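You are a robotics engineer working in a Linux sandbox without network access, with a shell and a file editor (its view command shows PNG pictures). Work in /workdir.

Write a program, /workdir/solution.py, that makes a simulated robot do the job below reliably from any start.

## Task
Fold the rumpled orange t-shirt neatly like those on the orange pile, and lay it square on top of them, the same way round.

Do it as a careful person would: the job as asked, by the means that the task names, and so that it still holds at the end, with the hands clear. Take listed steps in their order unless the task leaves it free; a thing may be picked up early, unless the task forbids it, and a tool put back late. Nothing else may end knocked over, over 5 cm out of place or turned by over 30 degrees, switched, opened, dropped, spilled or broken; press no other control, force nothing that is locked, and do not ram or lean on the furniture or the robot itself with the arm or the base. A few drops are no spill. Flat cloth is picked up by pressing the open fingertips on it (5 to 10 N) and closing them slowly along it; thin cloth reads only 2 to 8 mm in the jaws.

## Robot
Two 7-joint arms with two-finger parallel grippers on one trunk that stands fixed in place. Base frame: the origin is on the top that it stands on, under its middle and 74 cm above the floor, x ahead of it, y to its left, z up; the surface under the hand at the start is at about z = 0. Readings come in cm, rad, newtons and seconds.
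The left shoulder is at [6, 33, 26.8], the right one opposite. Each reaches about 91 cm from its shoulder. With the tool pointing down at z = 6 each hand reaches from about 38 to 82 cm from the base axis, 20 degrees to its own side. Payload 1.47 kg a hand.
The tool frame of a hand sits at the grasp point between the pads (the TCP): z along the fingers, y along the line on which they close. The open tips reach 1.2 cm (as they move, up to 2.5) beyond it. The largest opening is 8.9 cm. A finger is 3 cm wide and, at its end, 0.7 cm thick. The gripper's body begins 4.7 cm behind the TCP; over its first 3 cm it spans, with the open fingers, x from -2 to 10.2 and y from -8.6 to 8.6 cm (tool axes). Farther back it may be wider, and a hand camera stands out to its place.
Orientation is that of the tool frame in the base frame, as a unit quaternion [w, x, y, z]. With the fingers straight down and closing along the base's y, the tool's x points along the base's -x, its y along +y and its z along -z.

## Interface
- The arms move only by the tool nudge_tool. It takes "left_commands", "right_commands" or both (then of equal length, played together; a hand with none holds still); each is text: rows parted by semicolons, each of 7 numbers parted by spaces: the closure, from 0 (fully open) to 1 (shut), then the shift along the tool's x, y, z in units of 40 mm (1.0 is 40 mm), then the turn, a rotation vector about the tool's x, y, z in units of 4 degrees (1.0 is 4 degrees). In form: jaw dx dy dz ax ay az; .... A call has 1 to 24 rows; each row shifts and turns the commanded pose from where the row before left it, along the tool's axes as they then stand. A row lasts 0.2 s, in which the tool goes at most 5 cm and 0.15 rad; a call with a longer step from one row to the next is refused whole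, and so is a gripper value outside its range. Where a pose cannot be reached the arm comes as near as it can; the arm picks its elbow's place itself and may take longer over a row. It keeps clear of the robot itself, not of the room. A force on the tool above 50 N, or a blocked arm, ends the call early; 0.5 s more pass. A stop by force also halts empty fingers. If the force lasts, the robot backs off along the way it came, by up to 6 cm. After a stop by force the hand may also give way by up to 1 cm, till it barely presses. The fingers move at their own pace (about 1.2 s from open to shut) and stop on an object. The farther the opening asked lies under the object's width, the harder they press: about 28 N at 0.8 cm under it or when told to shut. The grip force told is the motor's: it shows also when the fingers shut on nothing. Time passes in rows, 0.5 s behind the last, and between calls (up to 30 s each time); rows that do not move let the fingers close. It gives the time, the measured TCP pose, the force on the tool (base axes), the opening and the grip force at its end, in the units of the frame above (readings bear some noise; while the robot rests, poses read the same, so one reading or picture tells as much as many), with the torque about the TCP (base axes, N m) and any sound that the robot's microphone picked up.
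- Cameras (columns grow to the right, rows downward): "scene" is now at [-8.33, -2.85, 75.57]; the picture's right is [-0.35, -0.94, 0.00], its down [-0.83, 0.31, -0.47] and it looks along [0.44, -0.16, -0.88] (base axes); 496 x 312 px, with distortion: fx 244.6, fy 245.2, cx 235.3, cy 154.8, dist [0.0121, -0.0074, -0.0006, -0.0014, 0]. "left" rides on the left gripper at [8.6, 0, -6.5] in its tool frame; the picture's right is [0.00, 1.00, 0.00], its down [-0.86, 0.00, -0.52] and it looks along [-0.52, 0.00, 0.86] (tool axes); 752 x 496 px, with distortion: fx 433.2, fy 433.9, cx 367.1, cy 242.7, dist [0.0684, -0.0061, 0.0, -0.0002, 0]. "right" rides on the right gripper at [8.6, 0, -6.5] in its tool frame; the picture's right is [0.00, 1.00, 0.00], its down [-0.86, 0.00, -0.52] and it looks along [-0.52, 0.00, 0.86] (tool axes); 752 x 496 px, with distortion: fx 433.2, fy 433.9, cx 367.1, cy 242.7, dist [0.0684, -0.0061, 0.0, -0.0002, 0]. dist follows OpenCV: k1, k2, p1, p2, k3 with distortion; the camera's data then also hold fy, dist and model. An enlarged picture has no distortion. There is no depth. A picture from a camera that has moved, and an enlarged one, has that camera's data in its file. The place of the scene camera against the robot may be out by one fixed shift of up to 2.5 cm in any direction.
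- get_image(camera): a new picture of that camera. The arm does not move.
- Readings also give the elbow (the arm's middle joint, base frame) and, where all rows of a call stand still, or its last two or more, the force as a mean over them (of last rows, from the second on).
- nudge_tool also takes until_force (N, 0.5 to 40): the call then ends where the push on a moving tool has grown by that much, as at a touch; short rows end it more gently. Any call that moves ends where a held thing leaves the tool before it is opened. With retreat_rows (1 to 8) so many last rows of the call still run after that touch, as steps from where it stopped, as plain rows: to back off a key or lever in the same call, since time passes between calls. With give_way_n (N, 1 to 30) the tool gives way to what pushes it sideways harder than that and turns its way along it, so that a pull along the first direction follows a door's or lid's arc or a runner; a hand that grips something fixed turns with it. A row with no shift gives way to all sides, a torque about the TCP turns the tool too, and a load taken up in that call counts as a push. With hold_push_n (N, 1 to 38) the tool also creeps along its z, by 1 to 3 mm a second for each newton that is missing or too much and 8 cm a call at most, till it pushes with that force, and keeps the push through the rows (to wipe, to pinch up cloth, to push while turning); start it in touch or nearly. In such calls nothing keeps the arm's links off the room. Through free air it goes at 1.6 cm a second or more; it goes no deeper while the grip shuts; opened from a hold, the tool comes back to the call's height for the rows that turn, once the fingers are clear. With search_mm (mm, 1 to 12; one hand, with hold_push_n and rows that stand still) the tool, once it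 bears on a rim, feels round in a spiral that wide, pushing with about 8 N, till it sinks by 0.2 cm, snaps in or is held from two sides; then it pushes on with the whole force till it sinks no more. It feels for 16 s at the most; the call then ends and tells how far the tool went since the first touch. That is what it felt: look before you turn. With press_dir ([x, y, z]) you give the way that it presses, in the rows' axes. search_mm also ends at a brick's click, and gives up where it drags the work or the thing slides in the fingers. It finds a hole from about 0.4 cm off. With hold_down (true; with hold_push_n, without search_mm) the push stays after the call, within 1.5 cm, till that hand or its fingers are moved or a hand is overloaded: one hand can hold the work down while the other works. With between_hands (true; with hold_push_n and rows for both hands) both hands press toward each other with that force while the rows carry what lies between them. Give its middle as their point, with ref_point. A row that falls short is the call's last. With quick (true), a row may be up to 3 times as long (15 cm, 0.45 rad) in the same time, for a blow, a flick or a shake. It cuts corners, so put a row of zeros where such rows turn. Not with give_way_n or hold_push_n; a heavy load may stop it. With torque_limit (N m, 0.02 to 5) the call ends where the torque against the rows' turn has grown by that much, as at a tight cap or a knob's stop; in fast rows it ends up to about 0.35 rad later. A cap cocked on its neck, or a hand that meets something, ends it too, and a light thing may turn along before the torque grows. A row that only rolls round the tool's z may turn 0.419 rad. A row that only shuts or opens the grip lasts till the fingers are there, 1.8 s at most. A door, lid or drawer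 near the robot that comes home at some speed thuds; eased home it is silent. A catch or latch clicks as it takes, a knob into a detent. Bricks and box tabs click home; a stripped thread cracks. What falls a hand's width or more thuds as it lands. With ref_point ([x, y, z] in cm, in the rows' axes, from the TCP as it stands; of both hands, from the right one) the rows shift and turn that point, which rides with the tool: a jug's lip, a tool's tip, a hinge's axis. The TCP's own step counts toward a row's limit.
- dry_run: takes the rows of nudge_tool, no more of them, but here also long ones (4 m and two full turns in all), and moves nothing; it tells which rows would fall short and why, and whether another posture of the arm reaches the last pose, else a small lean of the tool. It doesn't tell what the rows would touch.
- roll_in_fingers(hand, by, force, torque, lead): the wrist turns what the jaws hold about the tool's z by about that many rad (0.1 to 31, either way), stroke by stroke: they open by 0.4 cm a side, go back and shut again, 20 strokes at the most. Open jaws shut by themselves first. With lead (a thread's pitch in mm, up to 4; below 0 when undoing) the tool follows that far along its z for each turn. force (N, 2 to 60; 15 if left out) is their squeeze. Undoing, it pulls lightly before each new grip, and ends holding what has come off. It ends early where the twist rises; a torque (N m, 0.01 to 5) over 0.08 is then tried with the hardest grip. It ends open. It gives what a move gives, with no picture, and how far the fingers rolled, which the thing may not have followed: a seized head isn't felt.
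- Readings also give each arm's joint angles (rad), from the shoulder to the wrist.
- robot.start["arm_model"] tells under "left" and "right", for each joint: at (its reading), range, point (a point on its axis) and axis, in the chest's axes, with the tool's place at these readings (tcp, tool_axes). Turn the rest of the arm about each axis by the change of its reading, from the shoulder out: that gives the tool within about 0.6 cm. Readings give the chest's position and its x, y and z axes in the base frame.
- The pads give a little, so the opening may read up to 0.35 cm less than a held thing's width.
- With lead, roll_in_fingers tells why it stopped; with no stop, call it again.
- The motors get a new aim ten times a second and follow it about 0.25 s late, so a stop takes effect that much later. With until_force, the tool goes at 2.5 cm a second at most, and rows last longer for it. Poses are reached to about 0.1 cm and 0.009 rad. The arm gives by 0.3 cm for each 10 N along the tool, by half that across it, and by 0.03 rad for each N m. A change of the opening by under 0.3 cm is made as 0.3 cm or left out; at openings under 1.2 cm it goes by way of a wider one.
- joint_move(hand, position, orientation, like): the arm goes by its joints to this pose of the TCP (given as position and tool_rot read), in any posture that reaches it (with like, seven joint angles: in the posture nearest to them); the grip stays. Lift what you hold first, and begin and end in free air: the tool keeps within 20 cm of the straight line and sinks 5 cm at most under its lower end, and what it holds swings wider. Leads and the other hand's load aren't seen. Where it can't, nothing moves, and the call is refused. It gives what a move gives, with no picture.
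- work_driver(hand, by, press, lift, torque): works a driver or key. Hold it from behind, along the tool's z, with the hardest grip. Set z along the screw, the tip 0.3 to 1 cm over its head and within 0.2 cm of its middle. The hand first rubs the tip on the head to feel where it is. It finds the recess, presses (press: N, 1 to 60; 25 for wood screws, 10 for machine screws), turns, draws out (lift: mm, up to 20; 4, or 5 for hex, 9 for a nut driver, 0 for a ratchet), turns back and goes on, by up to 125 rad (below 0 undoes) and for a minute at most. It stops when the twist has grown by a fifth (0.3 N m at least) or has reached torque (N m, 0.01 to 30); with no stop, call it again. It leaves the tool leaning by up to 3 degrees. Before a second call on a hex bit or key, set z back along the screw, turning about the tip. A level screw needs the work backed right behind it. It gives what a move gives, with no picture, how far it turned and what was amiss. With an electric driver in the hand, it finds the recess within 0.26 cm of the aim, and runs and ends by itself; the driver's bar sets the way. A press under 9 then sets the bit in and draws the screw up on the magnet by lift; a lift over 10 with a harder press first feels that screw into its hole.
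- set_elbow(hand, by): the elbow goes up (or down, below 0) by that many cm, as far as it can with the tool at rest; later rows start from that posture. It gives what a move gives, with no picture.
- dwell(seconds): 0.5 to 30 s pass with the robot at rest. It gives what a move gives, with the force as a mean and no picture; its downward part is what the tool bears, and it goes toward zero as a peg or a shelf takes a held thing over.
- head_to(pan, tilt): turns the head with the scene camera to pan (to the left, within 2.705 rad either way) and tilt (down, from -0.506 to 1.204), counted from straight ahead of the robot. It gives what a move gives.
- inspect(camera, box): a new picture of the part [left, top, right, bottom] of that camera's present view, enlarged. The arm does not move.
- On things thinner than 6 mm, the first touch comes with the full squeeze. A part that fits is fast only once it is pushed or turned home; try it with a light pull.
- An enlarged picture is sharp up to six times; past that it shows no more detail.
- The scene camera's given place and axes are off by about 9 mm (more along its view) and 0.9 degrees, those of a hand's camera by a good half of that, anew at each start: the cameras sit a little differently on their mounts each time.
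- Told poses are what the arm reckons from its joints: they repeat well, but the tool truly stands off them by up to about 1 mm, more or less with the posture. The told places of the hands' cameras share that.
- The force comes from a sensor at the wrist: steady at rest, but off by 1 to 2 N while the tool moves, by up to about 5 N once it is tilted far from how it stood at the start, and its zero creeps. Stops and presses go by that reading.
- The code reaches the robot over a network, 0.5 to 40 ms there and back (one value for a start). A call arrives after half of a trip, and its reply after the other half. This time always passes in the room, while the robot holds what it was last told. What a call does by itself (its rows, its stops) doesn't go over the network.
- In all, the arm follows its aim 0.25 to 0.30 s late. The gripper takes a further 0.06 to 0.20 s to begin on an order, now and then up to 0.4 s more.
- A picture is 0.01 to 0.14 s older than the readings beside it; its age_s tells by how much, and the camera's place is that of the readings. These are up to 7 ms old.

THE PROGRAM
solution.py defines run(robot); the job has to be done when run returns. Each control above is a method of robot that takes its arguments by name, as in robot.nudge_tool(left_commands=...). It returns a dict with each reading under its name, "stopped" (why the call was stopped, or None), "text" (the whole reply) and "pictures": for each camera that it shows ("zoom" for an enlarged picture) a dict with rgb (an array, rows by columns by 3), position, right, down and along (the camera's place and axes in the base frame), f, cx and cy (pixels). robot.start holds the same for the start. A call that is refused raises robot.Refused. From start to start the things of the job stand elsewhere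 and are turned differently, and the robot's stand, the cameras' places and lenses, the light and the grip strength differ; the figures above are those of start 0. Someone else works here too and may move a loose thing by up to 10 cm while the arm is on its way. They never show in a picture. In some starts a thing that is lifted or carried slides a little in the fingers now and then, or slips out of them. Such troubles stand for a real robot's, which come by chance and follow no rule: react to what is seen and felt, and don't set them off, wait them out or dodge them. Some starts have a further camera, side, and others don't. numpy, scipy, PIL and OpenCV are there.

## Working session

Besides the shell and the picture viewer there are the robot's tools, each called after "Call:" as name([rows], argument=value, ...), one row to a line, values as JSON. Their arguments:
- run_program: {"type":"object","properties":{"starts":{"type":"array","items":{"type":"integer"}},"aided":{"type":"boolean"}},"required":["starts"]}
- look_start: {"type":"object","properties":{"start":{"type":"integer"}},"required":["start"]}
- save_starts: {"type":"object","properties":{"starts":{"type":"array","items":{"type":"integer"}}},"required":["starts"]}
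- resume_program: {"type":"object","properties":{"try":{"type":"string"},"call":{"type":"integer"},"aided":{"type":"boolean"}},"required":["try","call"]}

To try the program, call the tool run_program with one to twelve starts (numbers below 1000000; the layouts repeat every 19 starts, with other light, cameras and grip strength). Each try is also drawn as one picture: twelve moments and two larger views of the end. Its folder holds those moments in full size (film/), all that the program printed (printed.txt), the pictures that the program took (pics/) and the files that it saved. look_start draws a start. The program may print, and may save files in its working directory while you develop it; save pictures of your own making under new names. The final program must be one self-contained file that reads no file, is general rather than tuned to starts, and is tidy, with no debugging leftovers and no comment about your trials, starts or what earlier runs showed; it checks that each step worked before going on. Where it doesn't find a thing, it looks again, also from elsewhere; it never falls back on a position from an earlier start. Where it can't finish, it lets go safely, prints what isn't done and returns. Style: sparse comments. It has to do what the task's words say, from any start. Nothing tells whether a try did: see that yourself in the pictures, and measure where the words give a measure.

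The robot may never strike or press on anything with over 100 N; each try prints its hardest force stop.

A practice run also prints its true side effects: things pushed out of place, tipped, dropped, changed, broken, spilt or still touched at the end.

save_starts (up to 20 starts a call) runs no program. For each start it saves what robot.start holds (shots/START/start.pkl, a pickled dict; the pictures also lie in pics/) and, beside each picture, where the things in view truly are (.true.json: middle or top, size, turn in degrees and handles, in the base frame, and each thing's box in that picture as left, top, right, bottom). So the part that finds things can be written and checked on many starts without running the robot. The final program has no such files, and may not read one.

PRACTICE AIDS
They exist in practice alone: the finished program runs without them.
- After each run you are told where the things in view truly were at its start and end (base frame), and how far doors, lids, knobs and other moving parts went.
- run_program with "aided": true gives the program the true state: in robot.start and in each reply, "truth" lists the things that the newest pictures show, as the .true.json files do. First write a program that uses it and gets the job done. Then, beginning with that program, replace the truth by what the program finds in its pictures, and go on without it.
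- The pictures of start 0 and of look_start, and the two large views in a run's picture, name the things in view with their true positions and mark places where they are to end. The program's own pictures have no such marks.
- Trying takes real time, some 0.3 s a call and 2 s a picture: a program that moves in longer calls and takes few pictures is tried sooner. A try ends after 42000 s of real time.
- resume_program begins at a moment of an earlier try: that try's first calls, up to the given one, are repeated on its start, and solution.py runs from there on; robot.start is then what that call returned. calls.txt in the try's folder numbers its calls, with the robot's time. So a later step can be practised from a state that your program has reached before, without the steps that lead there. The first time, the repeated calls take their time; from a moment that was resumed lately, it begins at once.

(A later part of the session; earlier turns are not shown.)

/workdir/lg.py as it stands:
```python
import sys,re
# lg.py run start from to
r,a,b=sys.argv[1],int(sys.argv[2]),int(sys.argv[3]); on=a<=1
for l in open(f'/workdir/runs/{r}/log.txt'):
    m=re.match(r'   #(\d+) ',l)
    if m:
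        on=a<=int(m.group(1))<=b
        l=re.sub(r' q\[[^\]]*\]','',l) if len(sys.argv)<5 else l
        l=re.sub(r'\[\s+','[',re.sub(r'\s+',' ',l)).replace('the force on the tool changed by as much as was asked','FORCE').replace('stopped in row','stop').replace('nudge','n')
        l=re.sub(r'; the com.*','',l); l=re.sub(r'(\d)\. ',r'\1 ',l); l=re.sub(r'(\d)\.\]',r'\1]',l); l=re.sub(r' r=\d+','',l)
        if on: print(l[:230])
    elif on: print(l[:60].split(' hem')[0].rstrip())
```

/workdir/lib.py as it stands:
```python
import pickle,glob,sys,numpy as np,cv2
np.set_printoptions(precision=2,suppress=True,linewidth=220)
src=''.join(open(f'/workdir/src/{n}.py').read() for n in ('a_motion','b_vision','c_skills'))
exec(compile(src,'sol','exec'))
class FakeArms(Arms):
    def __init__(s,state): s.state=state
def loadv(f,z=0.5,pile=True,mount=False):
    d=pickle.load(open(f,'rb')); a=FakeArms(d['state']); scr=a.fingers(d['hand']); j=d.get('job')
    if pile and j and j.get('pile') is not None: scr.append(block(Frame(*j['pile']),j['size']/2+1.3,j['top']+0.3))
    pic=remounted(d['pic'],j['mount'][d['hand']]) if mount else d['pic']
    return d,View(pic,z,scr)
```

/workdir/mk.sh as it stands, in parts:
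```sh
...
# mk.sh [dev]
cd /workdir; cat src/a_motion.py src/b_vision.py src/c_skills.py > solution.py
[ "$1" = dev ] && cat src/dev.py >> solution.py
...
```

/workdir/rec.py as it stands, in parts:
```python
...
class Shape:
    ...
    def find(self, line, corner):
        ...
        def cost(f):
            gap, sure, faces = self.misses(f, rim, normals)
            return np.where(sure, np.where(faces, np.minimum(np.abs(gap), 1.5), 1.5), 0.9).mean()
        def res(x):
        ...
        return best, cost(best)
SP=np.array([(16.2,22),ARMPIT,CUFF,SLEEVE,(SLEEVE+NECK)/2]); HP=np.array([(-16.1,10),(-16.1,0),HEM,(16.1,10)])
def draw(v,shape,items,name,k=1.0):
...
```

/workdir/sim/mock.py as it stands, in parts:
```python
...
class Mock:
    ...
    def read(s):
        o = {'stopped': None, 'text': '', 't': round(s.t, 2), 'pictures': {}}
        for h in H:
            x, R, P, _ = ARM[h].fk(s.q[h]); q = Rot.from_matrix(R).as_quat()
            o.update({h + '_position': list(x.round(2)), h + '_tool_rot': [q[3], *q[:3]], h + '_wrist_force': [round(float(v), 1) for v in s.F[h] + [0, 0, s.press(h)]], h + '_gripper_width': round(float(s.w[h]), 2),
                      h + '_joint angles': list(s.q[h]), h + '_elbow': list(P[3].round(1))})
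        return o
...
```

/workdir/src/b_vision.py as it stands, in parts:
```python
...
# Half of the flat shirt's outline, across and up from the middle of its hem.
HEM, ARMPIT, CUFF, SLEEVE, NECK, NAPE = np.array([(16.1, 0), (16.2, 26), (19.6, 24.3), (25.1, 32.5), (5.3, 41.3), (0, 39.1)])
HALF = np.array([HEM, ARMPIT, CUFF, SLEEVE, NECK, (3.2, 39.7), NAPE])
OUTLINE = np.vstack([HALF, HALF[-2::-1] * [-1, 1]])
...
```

View /workdir/tmp/m.png

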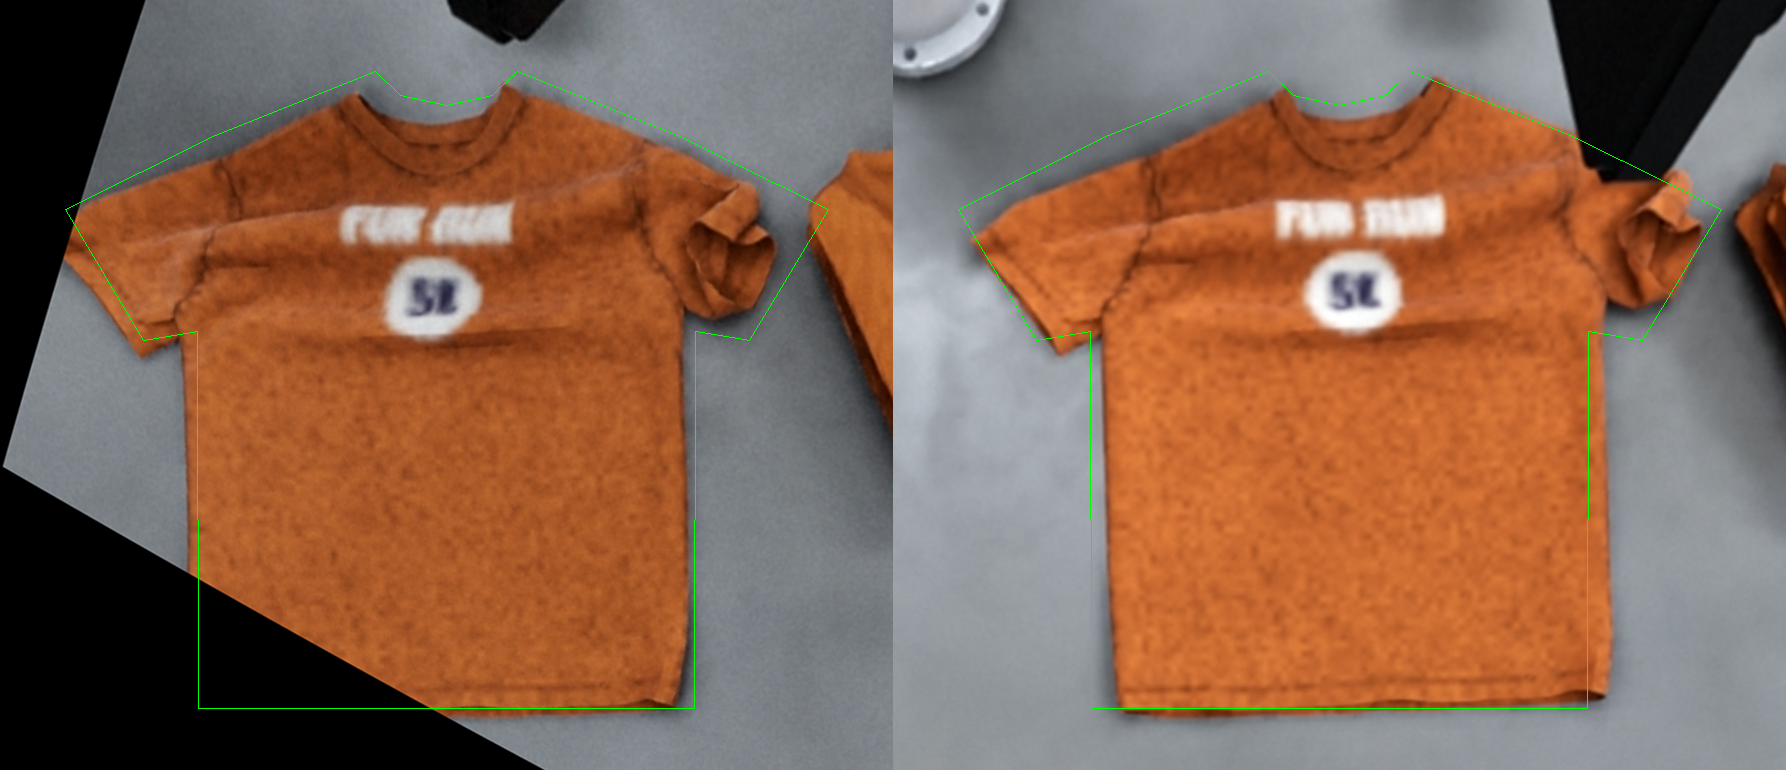

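```bash
cd /workdir && python3 - <<'E'
s=open('src/b_vision.py').read()
s=s.replace("np.array([(16.1, 0), (16.2, 26), (19.6, 24.3), (25.1, 32.5), (5.3, 41.3), (0, 39.1)])","np.array([(16.1, 0), (16.2, 24.6), (19.8, 24.0), (24.8, 32.5), (4.8, 41.4), (0, 39.2)])")
s=s.replace("HALF = np.array([HEM, ARMPIT, CUFF, SLEEVE, NECK, (3.2, 39.7), NAPE])","SHOULDER = np.array([15.0, 37.3])\nHALF = np.array([HEM, ARMPIT, CUFF, SLEEVE, SHOULDER, NECK, (3.0, 39.8), NAPE])")
open('src/b_vision.py','w').write(s)
s=open('rec.py').read()
s=s.replace("SP=np.array([(16.2,22),ARMPIT,CUFF,SLEEVE,(SLEEVE+NECK)/2])","SP=np.array([(16.2,21.6),ARMPIT,CUFF,SLEEVE,SHOULDER])").replace("1.5), 0.9).mean()","1.5), 1.2).mean()").replace("c<0.62","c<0.5")
open('rec.py','w').write(s)
E
python3 rec.py
```

```text
0.8226709365844727
```

View /workdir/tmp/m.png

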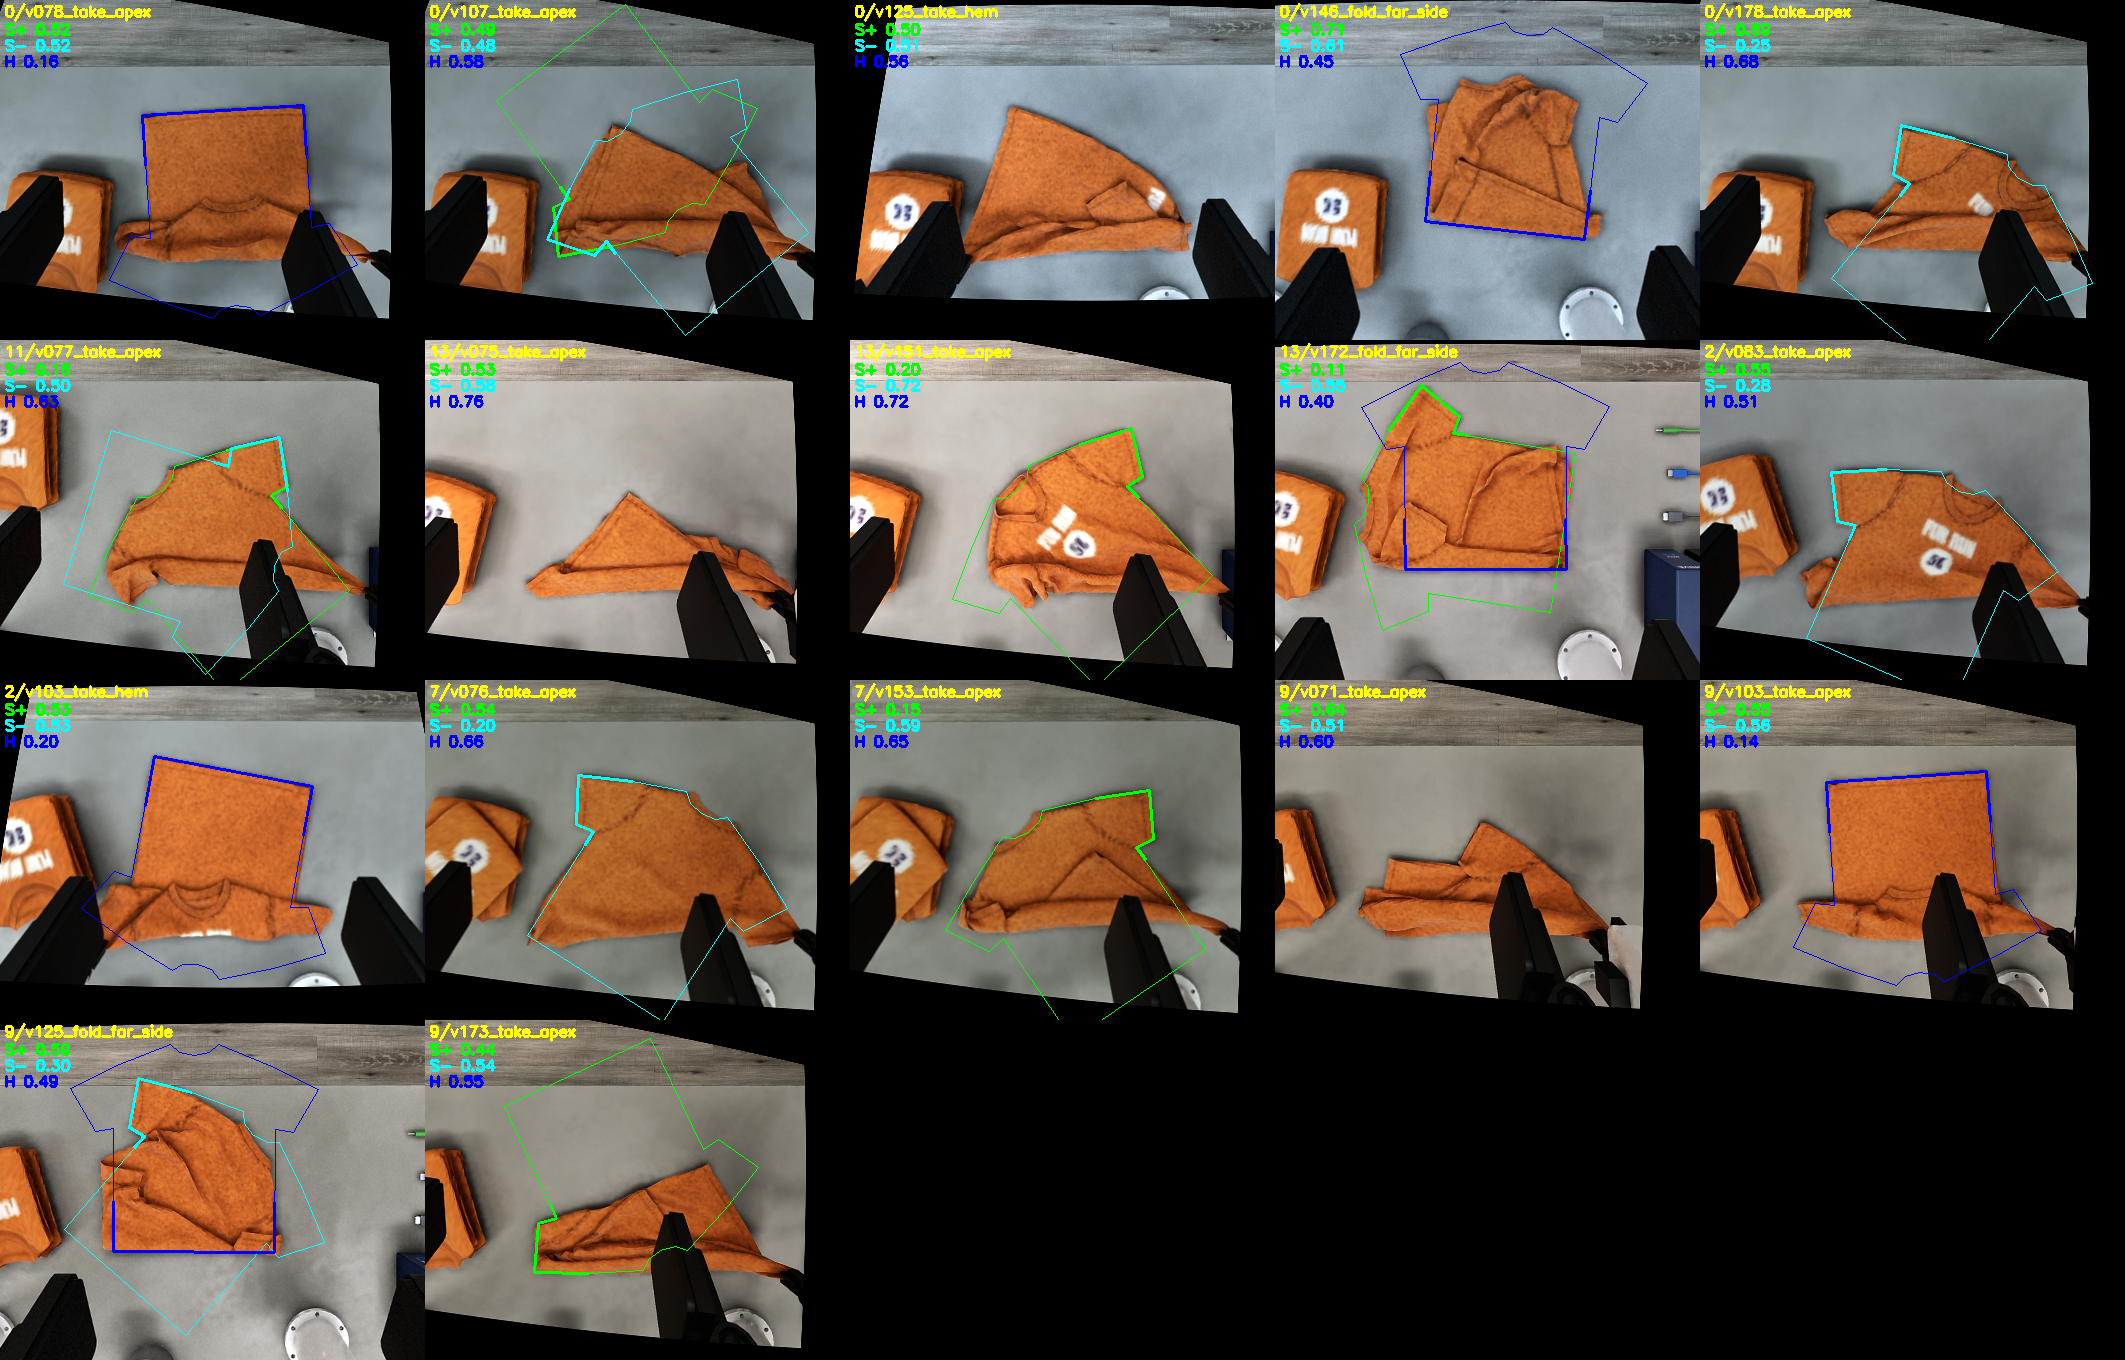

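```bash
cd /workdir && sed -n 1,200p src/base2.py | sed -n '/def pinch/,/^    def [a-oq-z]/p' | head -50; grep -n "def pinch" -A22 src/e6.py | head -60; head -c 2500 runs/008_start10/log.txt; head -30 runs/008_start10/calls.txt; python3 lg.py 009_start13 90 96;  python3 lg.py 009_start13 123 129
```

```text
2:def pinch(b, spots, press=0.05, tag="pinch"):
3-    spots = {h: in_reach(h, p) for h, p in spots.items()}
4-    b.go(step=10, **{h: [change(p, z=max(12, min(b.aim[h][2], 20))), change(p, z=5), change(p, z=5)] for h, p in spots.items()})
5-    paths = {}
6-    for h, p in spots.items():
7-        on = lambda g, up: change(p, z=tip_height(change(p, gap=g)) + up, gap=g)
8-        paths[h] = [on(p[6], 1.6), on(p[6], press + 0.45), on(p[6], press + 0.1)] + [on(g, press) for g in np.linspace(p[6], 0, 6)[1:]] + [on(0, press)]
9-    b.go(**paths)
10-    b.show(tag)
11-
12-def above(b, tag):
13-    goals = {"left": pose([44, 20], 44, 150, (14, -14)), "right": pose([46, -18], 48, 180, (18, 0))}
14-    b.go(step=10, **{h: [change(b.aim[h], z=max(b.aim[h][2], 12)), g, g] for h, g in goals.items()})
15-    b.look("right", tag + "_r"); b.look("left", tag + "_l")
16-    b.show(tag)
17-
18-def opening(p, gap=4, slide=(0, 0)):
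19-    return [change(p, gap=gap / 2), change(p, gap=gap), change(p, gap=gap), change(p, xy=p[:2] + slide, z=p[2] + 1, gap=gap), change(p, xy=p[:2] + slide, z=p[2] + 5, gap=gap)]
20-
21-def keypoints(b):
22-    t = b.shirt()
23-    return np.array(t["own_corners"])[:, :2], np.array(t["neck"][:2]), np.array(t["centre"][:2])
24-
variant 4
pinch t=8.5 real=219 l: [ 40.   28.   40.1 150.2   9.8 -10. ] F[0.1, -0.4, 0.0] w8.88 r: [ 30.5  -7.8   0.5 165.6   0.2   0.4] F[-0.1, -0.5, 8.2] w0.43
     hem [[31.3, 3.4, 0.1], [33.4, -3.0, 0.1]] sleeves [[34.7, -6.9, 0.5], [28.3, 11.4, 0.1]] neck [30.3, -7.8, 0.2] open 0.24 top 6.6
l1 t=18.0 real=594 l: [ 44.   20.   44.  150.   13.9 -14. ] F[0.1, -0.1, 0.0] w8.88 r: [ 46.2 -18.   48.  180.3  17.8   0.1] F[0.9, 0.1, -0.3] w8.83
     hem [[36.4, -23.1, 0.9], [39.8, -22.8, 0.5]] sleeves [[49.6, -6.7, 0.1], [27.5, -10.0, 0.1]] neck [37.5, 9.0, 0.8] open 0.38 top 7.5
p2 t=25.4 real=728 l: [50.3 -6.8  0.3 89.8 -0.3  0.2] F[-0.9, 0.4, 5.4] w0.36 r: [ 26.8 -10.2   0.3 287.1  -0.1  -0.2] F[0.6, 0.1, 2.7] w0.28
     hem [[36.4, -23.2, 0.8], [39.9, -22.8, 0.5]] sleeves [[50.4, -7.0, 0.7], [26.8, -10.2, 0.1]] neck [37.6, 8.6, 0.9] open 0.39 top 7.6
l2 up t=27.7 real=789 l: [41.9  7.2 45.7 90.4  0.2 -0.1] F[0.1, -0.3, -0.5] w0.36 r: [ 41.9 -31.2  45.7 269.8  -0.1   0.1] F[0.1, 0.4, -0.6] w0.28
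     hem [[42.2, -25.1, 12.7], [43.6, 4.8, 13.4]] sleeves [[41.9, 6.9, 46.1], [41.9, -31.2, 45.5]] neck [37.7, -7.5, 39.7] open 0.19 top 47.5
  stopped: stopped in row 3 (left hand): the force on the tool changed by as much as was asked; the commanded pose now lies on the row's line, as far along as the tool got
l2 taut t=30.0 real=843 l: [41.9 10.3 45.8 89.8 -0.3 -0.2] F[0.1, -2.7, -0.4] w0.36 r: [ 42.  -34.3  45.9 269.7  -0.1   0.1] F[-0.2, 2.7, -0.6] w0.28
     hem [[42.3, -25.5, 15.7], [42.1, 3.8, 15.0]] sleeves [[41.9, 10.0, 46.2], [41.9, -34.4, 45.7]] neck [35.9, -9.3, 43.9] open 0.19 top 47.5
width 44.599860988474
l2 t=38.3 real=1129 l: [ 44.1  20.   44.  150.3  13.8 -13.9] F[0.1, -0.5, -0.1] w8.88 r: [ 46.5 -18.2  47.9 179.9  17.4  -0.2] F[0.9, 0.1, 0.0] w8.83
     hem [[54.2, -20.6, 1.0], [54.0, 10.3, 1.4]] sleeves [[23.8, 14.7, 2.3], [23.1, -28.2, 0.1]] neck [16.1, -4.3, 0.2] open 0.9 top 3.3
p3 t=49.1 real=1686 l: [ 23.6  15.4   0.4 180.1   0.3  -0.3] F[0.3, -1.8, 6.1] w0.8 r: [ 54.3 -20.4   0.3 180.   -0.2   0.1] F[-0.9, 1.2, 5.6] w0.28
     hem [[54.6, -20.4, 0.5], [54.0, 8.6, 1.4]] sleeves [[24.3, 15.2, 1.3], [22.8, -27.3, 0.1]] neck [15.5, -3.5, 0.2] open 0.87 top 2.8
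l3 up t=51.4 real=1773 l: [42.  10.5 45.6 89.7 -0.2  0.4] F[0.0, -0.3, -0.4] w0.43 r: [ 41.7 -34.4  45.7  90.3   0.3  -0.5] F[0.5, 0.5, -0.3] w0.28
     hem [[41.6, -34.6, 45.9], [43.7, -13.0, 23.9]] sleeves [[41.9, 9.6, 46.4], [40.1, -19.3, 15.5]] neck [41.8, 3.9, 25.7] open 0.18 top 41 2.8 s nudge_tool
2 2.8 s get_image
3 2.8 s get_image
4 4.6 s nudge_tool
5 8.5 s nudge_tool
6 11.9 s nudge_tool
7 15.9 s nudge_tool
8 18.0 s nudge_tool
9 18.0 s get_image
10 18.0 s get_image
11 20.7 s nudge_tool
12 25.4 s nudge_tool
13 27.7 s nudge_tool
14 30.0 s nudge_tool
15 30.0 s get_image
16 30.0 s get_image
17 36.1 s nudge_tool
18 38.3 s nudge_tool
19 38.3 s get_image
20 38.3 s get_image
21 40.3 s nudge_tool
22 49.1 s nudge_tool
23 51.4 s nudge_tool
24 53.9 s nudge_tool
25 53.9 s get_image
26 53.9 s get_image
27 60.4 s nudge_tool
28 62.5 s nudge_tool
29 62.5 s get_image
30 62.5 s get_image
 #90 n7 t=134.5 l[27.1 16.8 14.7] F[0.1 -0.5 0.3] w0.27 r[40.7 -20.3 5 ] F[-0.1 -0.1 -0.2] w4.37 
 #92 n4 t=135.9 l[27.1 16.8 14.7] F[0.2 -0.5 0.3] w0.27 r[40.6 -20.4 2.9] F[-1.3 -0.1 8 ] w4.45 
 #94 n6 t=138.7 l[27.1 16.8 14.7] F[0.3 -0.4 0.2] w0.27 r[39.8 -18.4 2.9] F[0.3 -1.2 12.6] w0.46 
take_lowest ->  t=139
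 #96 n10 t=141.4 l[41.9 5.2 44.4] F[-0.1 -0.5 0.2] w0.27 r[42 -30.8 43.9] F[0.2 0.4 -0.2] w0.46 
 #123 n9 t=183.1 l[37.6 34 44.4] F[0.2 -0.6 0.1] w8.89 r[47.4 -7.2 5.4] F[0.1 0.1 0 ] w5.4 
 #124 n4 t=184.5 l[37.6 34 44.4] F[0.1 -0.5 0 ] w8.89 r[47.5 -7.1 2.9] F[0 -0.1 0 ] w5.4 
 #125 n2 t=185.5 l[37.6 34 44.4] F[0 -0.6 0.2] w8.89 r[47.4 -7.2 2.7] F[0.1 -0.1 0.5] w5.4 
 #126 n2 t=186.4 l[37.6 34 44.4] F[0.1 -0.5 0 ] w8.89 r[47.4 -7.2 2.5] F[-0.1 0.5 2.9] w5.4 
 #127 n6 t=188.7 l[37.6 34 44.4] F[0.2 -0.6 0 ] w8.89 r[45.7 -9 2.8] F[1.2 0.2 6.8] w0.15 
take_heap -> right t=189
 #129 n11 t=192.3 l[37.5 34.1 44.4] F[0.1 -0.7 0.1] w8.89 r[46.2 1.7 55.7] F[-0.1 -0.3 -0.4] w0.15 
```

```bash
cd /workdir; ls; cat mk.sh; wc -l src/*; cat src/a_motion.py
```

```text
__pycache__
cal.py
gr.py
kin.py
lg.py
lib.py
mk.sh
mock0.py
mont.py
pics
pk.py
rec.py
runs
sh.py
shots
sim
solution.py
src
start0
tmp
#!/bin/bash
# mk.sh [dev]
cd /workdir; cat src/a_motion.py src/b_vision.py src/c_skills.py > solution.py
[ "$1" = dev ] && cat src/dev.py >> solution.py
python3 -m py_compile solution.py && wc -l solution.py
  194 src/a_motion.py
  171 src/b_vision.py
   92 src/base0.py
  128 src/base1.py
  153 src/base2.py
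  455 src/c_skills.py
   68 src/dev.py
   20 src/e1.py
   36 src/e2.py
   11 src/e3.py
   19 src/e4.py
  144 src/e5.py
  212 src/e6.py
 1703 total
"""Spread a rumpled t-shirt, fold it like those on the pile and lay it on them. Lengths in cm, angles in degrees."""
import cv2
import numpy as np
from scipy.optimize import least_squares
from scipy.spatial.transform import Rotation as Rot

HANDS = ("left", "right")
OTHER = {"left": "right", "right": "left"}
SIGN = {"left": 1, "right": -1}
BASE = {"left": np.array([6.0, 33.0]), "right": np.array([6.0, -33.0])}
USUAL_BEARING = {"left": 25, "right": 5}
DOWN = np.diag([-1.0, 1.0, -1.0])
SPAN = 8.88
TIP = 2.43
LEANS = np.arange(-60, 80, 0.25)


class Setback(Exception):
    """A step did not work; the job goes on from a fresh look."""


def unit(v):
    v = np.asarray(v, float)
    return v / (np.linalg.norm(v) + 1e-9)


def heading(v):
    return float(np.degrees(np.arctan2(v[1], v[0])))


def way(angle):
    return np.array([np.cos(np.radians(angle)), np.sin(np.radians(angle))])


def across(v):
    return np.array([-v[1], v[0]])


def wrap(angle):
    return (angle + 180) % 360 - 180


def dist(a, b):
    return float(np.hypot(a[0] - b[0], a[1] - b[1]))


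def pose(xy, z, yaw, lean=(0, 0), gap=SPAN):
    """Place of the shut fingertips, yaw (180: camera ahead), lean of the fingers toward x and y, opening."""
    return np.array([xy[0], xy[1], z, yaw, lean[0], lean[1], gap], float)


def change(p, xy=None, z=None, yaw=None, lean=None, gap=None):
    p = p.copy()
    for part, value in ((slice(0, 2), xy), (2, z), (3, yaw), (slice(4, 6), lean), (6, gap)):
        if value is not None:
            p[part] = value
    return p


def leaning(lean):
    return Rot.from_rotvec([lean[1], -lean[0], 0], degrees=True)


def axes(p):
    return (leaning(p[4:6]) * Rot.from_euler("z", p[3], degrees=True)).as_matrix() @ DOWN


def yaw_for(hand, xy, closing, prefer=180):
    """The yaw that closes the jaws along a line, nearest to `prefer` counted from the arm's own direction."""
    mid = heading(np.asarray(xy) - BASE[hand]) + prefer
    return mid + (heading(closing) - mid) % 180 - 90


def in_reach(hand, p):
    """The pose with its lean changed as little as the arm's reach demands."""
    out = unit(p[:2] - BASE[hand])
    s, c = np.sin(np.radians(LEANS)), np.cos(np.radians(LEANS))
    far, high = dist(p, BASE[hand]) - 29.3 * s - 7.6 * c, p[2] + 29.3 * c - 7.6 * s - 26.8
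    miss = np.maximum(np.hypot(far, high) - 62.0, 0) + np.maximum(15.8 - far, 0)
    want = p[4:6] @ out
    best = LEANS[np.argmin(miss * 100 + np.abs(LEANS - want))]
    return change(p, lean=p[4:6] + out * (best - want))


def resting(p, height):
    """The pose lowered till its lower fingertip is at this height."""
    R = axes(p)
    back = TIP - np.interp(p[6], [0, 2.7, 4.5, 6.5, SPAN], [2.43, 2.5, 2.36, 2.0, 1.22])
    return change(p, z=height + back * R[2, 2] + abs(R[2, 1]) * (p[6] / 2 + 0.6) + abs(R[2, 0]))


class Arms:
    def __init__(self, robot):
        self.robot = robot
        self.state = dict(robot.start)
        self.at = {h: self.measured(h, SPAN if self.width(h) > 2.2 else 0) for h in HANDS}

    def __getitem__(self, hand):
        return self.at[hand]

    def width(self, hand):
        return self.state[hand + "_gripper_width"]

    def force(self, hand):
        return np.array(self.state[hand + "_wrist_force"], float)

    def holds(self, hand):
        return self.at[hand][6] == 0 and self.width(hand) > 0.08

    def tool(self, hand):
        w, x, y, z = self.state[hand + "_tool_rot"]
        return np.array(self.state[hand + "_position"], float), Rot.from_quat([x, y, z, w]).as_matrix()

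    def measured(self, hand, gap, near=None):
        tcp, R = self.tool(hand)
        tip = tcp + TIP * R[:, 2]
        lean = unit(R[:2, 2]) * np.degrees(np.arccos(np.clip(-R[2, 2], -1, 1)))
        yaw = heading(-leaning(lean).inv().apply(R[:, 0]))
        if near is None:
            near = heading(tip[:2] - BASE[hand]) + 180 + SIGN[hand] * np.degrees(self.state[hand + "_joint angles"][6])
        return pose(tip, tip[2], near + wrap(yaw - near), lean, gap)

    def rows(self, hand, poses):
        tcp, R = self.tool(hand)
        rows = []
        for p in poses:
            S = axes(p)
            goal = p[:3] - TIP * S[:, 2]
            row = np.clip(1 - p[6] / SPAN, 0, 1), *(R.T @ (goal - tcp) / 4), *(Rot.from_matrix(R.T @ S).as_rotvec(degrees=True) / 4)
            rows.append(" ".join("%.4f" % v for v in row))
            tcp, R = goal, S
        return "; ".join(rows)

    def plan(self, goals, step, turn):
        """One pose a row, from where the hands are through their goals, leg by leg together."""
        now = {h: self.at[h] for h in goals}
        paths = {h: [] for h in goals}
        for leg in range(max(map(len, goals.values()))):
            then = {h: in_reach(h, g[min(leg, len(g) - 1)]) for h, g in goals.items()}
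            fine, cost = {}, np.zeros(12)
            for h in goals:
                fine[h] = np.array([now[h]] + [in_reach(h, p) for p in np.linspace(now[h], then[h], 13)[1:]])
                R = Rot.from_matrix([axes(p) for p in fine[h]])
                shifts = np.linalg.norm(np.diff(fine[h][:, :3] - R.apply([0, 0, TIP]), axis=0), axis=1)
                cost = np.max([cost, shifts / step, (R[:-1].inv() * R[1:]).magnitude() / turn], axis=0)
            total = np.r_[0, np.cumsum(cost + 1e-4)]
            marks = np.linspace(0, total[-1], int(np.ceil(total[-1])) + 1)[1:]
            for h in goals:
                paths[h] += list(np.stack([np.interp(marks, total, column) for column in fine[h].T], 1))
            now = then
        return paths

    def go(self, goals, step=4.6, **options):
        """Moves through the poses given for each hand, `step` cm a row. Returns why it was stopped, if it was."""
        goals = {h: g if isinstance(g, list) else [g] for h, g in goals.items()}
        quick = step > 4.8
        if quick:
            options["quick"] = True
        paths = self.plan(goals, step, 0.3 if quick else 0.138)
        while True:
            left = len(next(iter(paths.values())))
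            size = -(-left // -(-left // 24))
            commands = {h + "_commands": self.rows(h, path[:size]) for h, path in paths.items()}
            self.state.update(self.robot.nudge_tool(**commands, **options))
            for h, path in paths.items():
                self.at[h] = self.measured(h, path[size - 1][6], path[size - 1][3])
            if self.state["stopped"] or size == left:
                return self.state["stopped"]
            paths = self.plan({h: path[size:] for h, path in paths.items()}, *((14, 0.43) if quick else (4.95, 0.148)))

    def picture(self, hand):
        self.state.update(self.robot.get_image(camera=hand))
        return self.state["pictures"][hand]

    def fingers(self, hand):
        tcp, R = self.tool(hand)
        half = self.width(hand) / 2
        tip = 1.6 if half > 4 else 2.8
        shape = np.array([(x, y, z) for x in (-1.8, 1.8) for y, z in ((half - 0.3, tip), (half + 1.2, tip), (half - 0.3, -4), (half + 2.6, -4))])
        return [tcp + shape * [1, side, 1] @ R.T for side in (1, -1)]

    def centre_elbow(self, hand):
        """Takes out the sideways drift of the elbow; the hand must be in free air."""
        tcp, R = self.tool(hand)
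        inward = -SIGN[hand] * heading((tcp - 27 * R[:, 2])[:2] - BASE[hand])
        twist = (inward - USUAL_BEARING[hand]) / 2
        if abs(np.degrees(self.state[hand + "_joint angles"][2]) - twist) < 16:
            return
        like = np.radians([inward - twist, -20, twist, 100, 0, 85, inward + SIGN[hand] * (self.at[hand][3] - 180)])
        try:
            self.state.update(self.robot.joint_move(hand=hand, position=tcp.tolist(), orientation=list(self.state[hand + "_tool_rot"]), like=like.tolist()))
        except self.robot.Refused:
            self.state.update(self.robot.set_elbow(hand=hand, by=15))
        self.at[hand] = self.measured(hand, self.at[hand][6], self.at[hand][3])
```

```bash
cd /workdir; cat src/b_vision.py
```

```text
CELL = 0.2
CORNER = np.array([-2.0, -66.0])
GRID = CORNER + CELL * np.indices((390, 640)).transpose(1, 2, 0)

# Half of the flat shirt's outline, across and up from the middle of its hem.
HEM, ARMPIT, CUFF, SLEEVE, NECK, NAPE = np.array([(16.1, 0), (16.2, 24.6), (19.8, 24.0), (24.8, 32.5), (4.8, 41.4), (0, 39.2)])
SHOULDER = np.array([15.0, 37.3])
HALF = np.array([HEM, ARMPIT, CUFF, SLEEVE, SHOULDER, NECK, (3.0, 39.8), NAPE])
OUTLINE = np.vstack([HALF, HALF[-2::-1] * [-1, 1]])


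class Frame:
    """A place on the table: v runs toward the collar, u to the right of that."""

    def __init__(self, origin, angle):
        self.origin, self.angle = np.array(origin, float), wrap(angle)
        self.up, self.side = way(angle), way(angle - 90)

    def __call__(self, uv):
        return self.origin + np.asarray(uv, float) @ [self.side, self.up]

    def local(self, xy):
        return (np.asarray(xy) - self.origin) @ np.transpose([self.side, self.up])


def project(pic, points):
    q = (points - pic["position"]) @ np.transpose([pic["right"], pic["down"], pic["along"]])
    depth = np.maximum(q[..., 2], 0.5)
    x, y = np.clip(q[..., 0] / depth, -1.5, 1.5), np.clip(q[..., 1] / depth, -1.5, 1.5)
    k1, k2, p1, p2, k3 = pic.get("dist", np.zeros(5))
    r2 = x * x + y * y
    radial = 1 + r2 * (k1 + r2 * (k2 + r2 * k3))
    u = pic["f"] * (x * radial + 2 * p1 * x * y + p2 * (r2 + 2 * x * x)) + pic["cx"]
    v = pic.get("fy", pic["f"]) * (y * radial + p1 * (r2 + 2 * y * y) + 2 * p2 * x * y) + pic["cy"]
    return np.stack([u, v], -1)


def remounted(pic, error):
    """The picture with its camera shifted and turned in its own axes."""
    R = np.array([pic["right"], pic["down"], pic["along"]])
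    right, down, along = Rot.from_rotvec(error[3:], degrees=True).as_matrix() @ R
    return {**pic, "position": pic["position"] + error[:3] @ R, "right": right, "down": down, "along": along}


def triangulate(sightings, guess):
    """A mark's place and the hand cameras' mounting errors, from (hand, picture, pixel) sightings of it."""
    def misses(x):
        errors = dict(zip(HANDS, x[3:].reshape(2, 6)))
        return np.concatenate([project(remounted(pic, errors[h]), x[:3]) - pixel for h, pic, pixel in sightings] + [x[3:] / 0.35])

    fit = least_squares(misses, np.r_[guess, np.zeros(12)])
    return fit.x[:3], dict(zip(HANDS, fit.x[3:].reshape(2, 6))), np.abs(fit.fun[:-12]).max()


def disc(radius):
    return cv2.getStructuringElement(cv2.MORPH_ELLIPSE, (2 * round(radius / CELL) + 1,) * 2)


def grown(mask, radius):
    return (cv2.dilate if radius > 0 else cv2.erode)(mask.astype(np.uint8), disc(abs(radius))) > 0


def filled(polygon):
    cells = np.round((polygon - CORNER)[:, ::-1] / CELL * 16).astype(np.int32)
    return cv2.fillPoly(np.zeros(GRID.shape[:2], np.uint8), [cells], 1, shift=4) > 0


def area(mask):
    return mask.sum() * CELL ** 2


def sample(field, points):
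    cells = ((points - CORNER) / CELL).astype(np.float32).reshape(1, -1, 2)
    return cv2.remap(field.astype(np.float32), cells[..., 1], cells[..., 0], cv2.INTER_LINEAR, borderMode=cv2.BORDER_REPLICATE)[0]


def along_outline(polygon, spacing=1.0):
    ends = zip(polygon, np.roll(polygon, -1, 0))
    return np.vstack([np.linspace(a, b, max(1, round(dist(a, b) / spacing)), endpoint=False) for a, b in ends])


def block(frame, half, top):
    return np.array([[*frame(half * [u, v]), z] for u in (-1, 1) for v in (-1, 1) for z in (0, top)])


class View:
    """A picture redrawn as a map of the level z; `screens` are convex bodies that hide what is behind them."""

    def __init__(self, pic, z=0.5, screens=()):
        self.pic, self.z = pic, z
        pixels = project(pic, np.dstack([GRID, np.full(GRID.shape[:2], z)])).astype(np.float32)
        clear = np.pad(np.ones(np.subtract(pic["rgb"].shape[:2], 4), np.uint8), 2)
        for body in screens:
            cv2.fillConvexPoly(clear, cv2.convexHull(project(pic, body).astype(np.int32)), 0)
        self.seen = cv2.remap(clear, pixels, None, cv2.INTER_NEAREST) > 0
        rgb = cv2.remap(cv2.GaussianBlur(pic["rgb"].astype(np.float32), (0, 0), 0.7), pixels, None, cv2.INTER_LINEAR) + 1
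        plain = self.seen & (np.ptp(rgb, axis=2) < 0.3 * rgb.max(2)) & (rgb.max(2) > 50)
        if plain.any():
            grey = np.median(rgb[plain], axis=0)
            rgb *= grey.mean() / grey
        self.light = rgb.mean(2)
        red, green, blue = rgb.transpose(2, 0, 1)
        orange = self.seen & (red - blue > 0.36 * red + 3) & (red > 1.15 * green) & (green > 0.9 * blue)
        self.orange = grown(grown(orange, -0.4), 0.4)

    def blobs(self):
        """The patches of orange cloth, print included, largest first."""
        closed = grown(grown(self.orange, 0.4), -0.4).astype(np.uint8)
        rims = sorted(cv2.findContours(closed, cv2.RETR_EXTERNAL, cv2.CHAIN_APPROX_NONE)[0], key=cv2.contourArea, reverse=True)
        return [cv2.fillPoly(np.zeros_like(closed), [rim], 1) > 0 for rim in rims if cv2.contourArea(rim) * CELL ** 2 > 25]

    def print_on(self, blob):
        return grown(blob, -0.6) & self.seen & ~self.orange & (self.light > 0.9 * np.median(self.light[blob]))

    def table_edge(self):
        """How far ahead the smooth top gives way to the floor."""
        light = cv2.GaussianBlur(np.log(self.light), (0, 0), 2, sigmaY=0.7)
        rough = np.abs(light - cv2.GaussianBlur(light, (1, 9), 0))
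        bare = grown(self.seen, -1.4) & ~grown(self.orange, 3) & (np.abs(GRID[..., 1] + 5) < 38)
        rows = np.array([np.log(np.median(r[b]) + 1e-4) if b.sum() > 50 else np.nan for r, b in zip(rough, bare)])
        steps = np.array([rows[i:i + 15].mean() - rows[i - 15:i].mean() if GRID[i, 0, 0] > 35 else 0 for i in range(len(rows) - 15)])
        best = np.argmax(np.nan_to_num(steps))
        return float(GRID[best, 0, 0] + 0.7) if steps[best] > 0.5 else None


def rectangle(blob):
    """The middle and heading of the long axis, the size, and how well the patch fills it."""
    middle, size, angle = cv2.minAreaRect(GRID[blob].astype(np.float32))
    frame = Frame(middle, angle if size[0] > size[1] else angle + 90)
    return frame, np.sort(size), area(blob) / np.prod(np.add(size, CELL))


def collar_first(view, blob, frame, size):
    """The frame turned toward the end of a folded shirt that shows the collar's seams."""
    seams = np.hypot(*np.gradient(cv2.GaussianBlur(np.log(view.light), (0, 0), 0.8)))
    u, v = frame.local(GRID).transpose(2, 0, 1)
    cloth = grown(blob, -1.0) & ~grown(view.print_on(blob), 1.0) & (np.abs(u) < 0.3 * size[0])
    ends = [np.mean(seams[cloth & (sign * v > 0.25 * size[1])]) for sign in (1, -1)]
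    return Frame(frame.origin, frame.angle + 180 * (ends[1] > ends[0])), max(ends) / min(ends)


def tip_of(points, direction):
    """The end of the cloth in a direction, and the way in which that corner points."""
    reach = points @ direction
    end = points[reach > reach.max() - 0.35].mean(0)
    near = points[np.linalg.norm(points - end, axis=1) < 4.5]
    return end, unit(end - near.mean(0))


def fit_outline(cloth, known, polygon, guesses):
    """The frame that lays a polygon best on the cloth's rim, and how far outside the rim each of its points lies."""
    inside = cv2.distanceTransform((cloth | ~known).astype(np.uint8), cv2.DIST_L2, 5)
    outside = cv2.distanceTransform((~cloth).astype(np.uint8), cv2.DIST_L2, 5)
    field = (outside - inside + np.where(cloth, 0.5, -0.5)) * CELL
    rim, sure = along_outline(polygon), grown(known, -0.6)

    def misses(x, frame=None):
        points = (frame or Frame(x[:2], x[2]))(rim)
        return sample(field, points) * (sample(sure, points) > 0.5)

    def overlap(frame):
        shape = filled(frame(polygon)) & known
        return (shape & cloth).sum() / max((shape | cloth & known).sum(), 1)

    fits = [least_squares(misses, [*g.origin, g.angle], loss="soft_l1", f_scale=0.4, x_scale=[1, 1, 3], max_nfev=30,
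                          jac=lambda x: np.transpose([(misses(x + d) - misses(x - d)) / (2 * d.max()) for d in np.diag([0.2, 0.2, 0.6])])).x
            for g in sorted(guesses, key=overlap, reverse=True)[:3]]
    best = max((Frame(x[:2], x[2]) for x in fits), key=overlap)
    return best, overlap(best), rim, misses(None, best)
```

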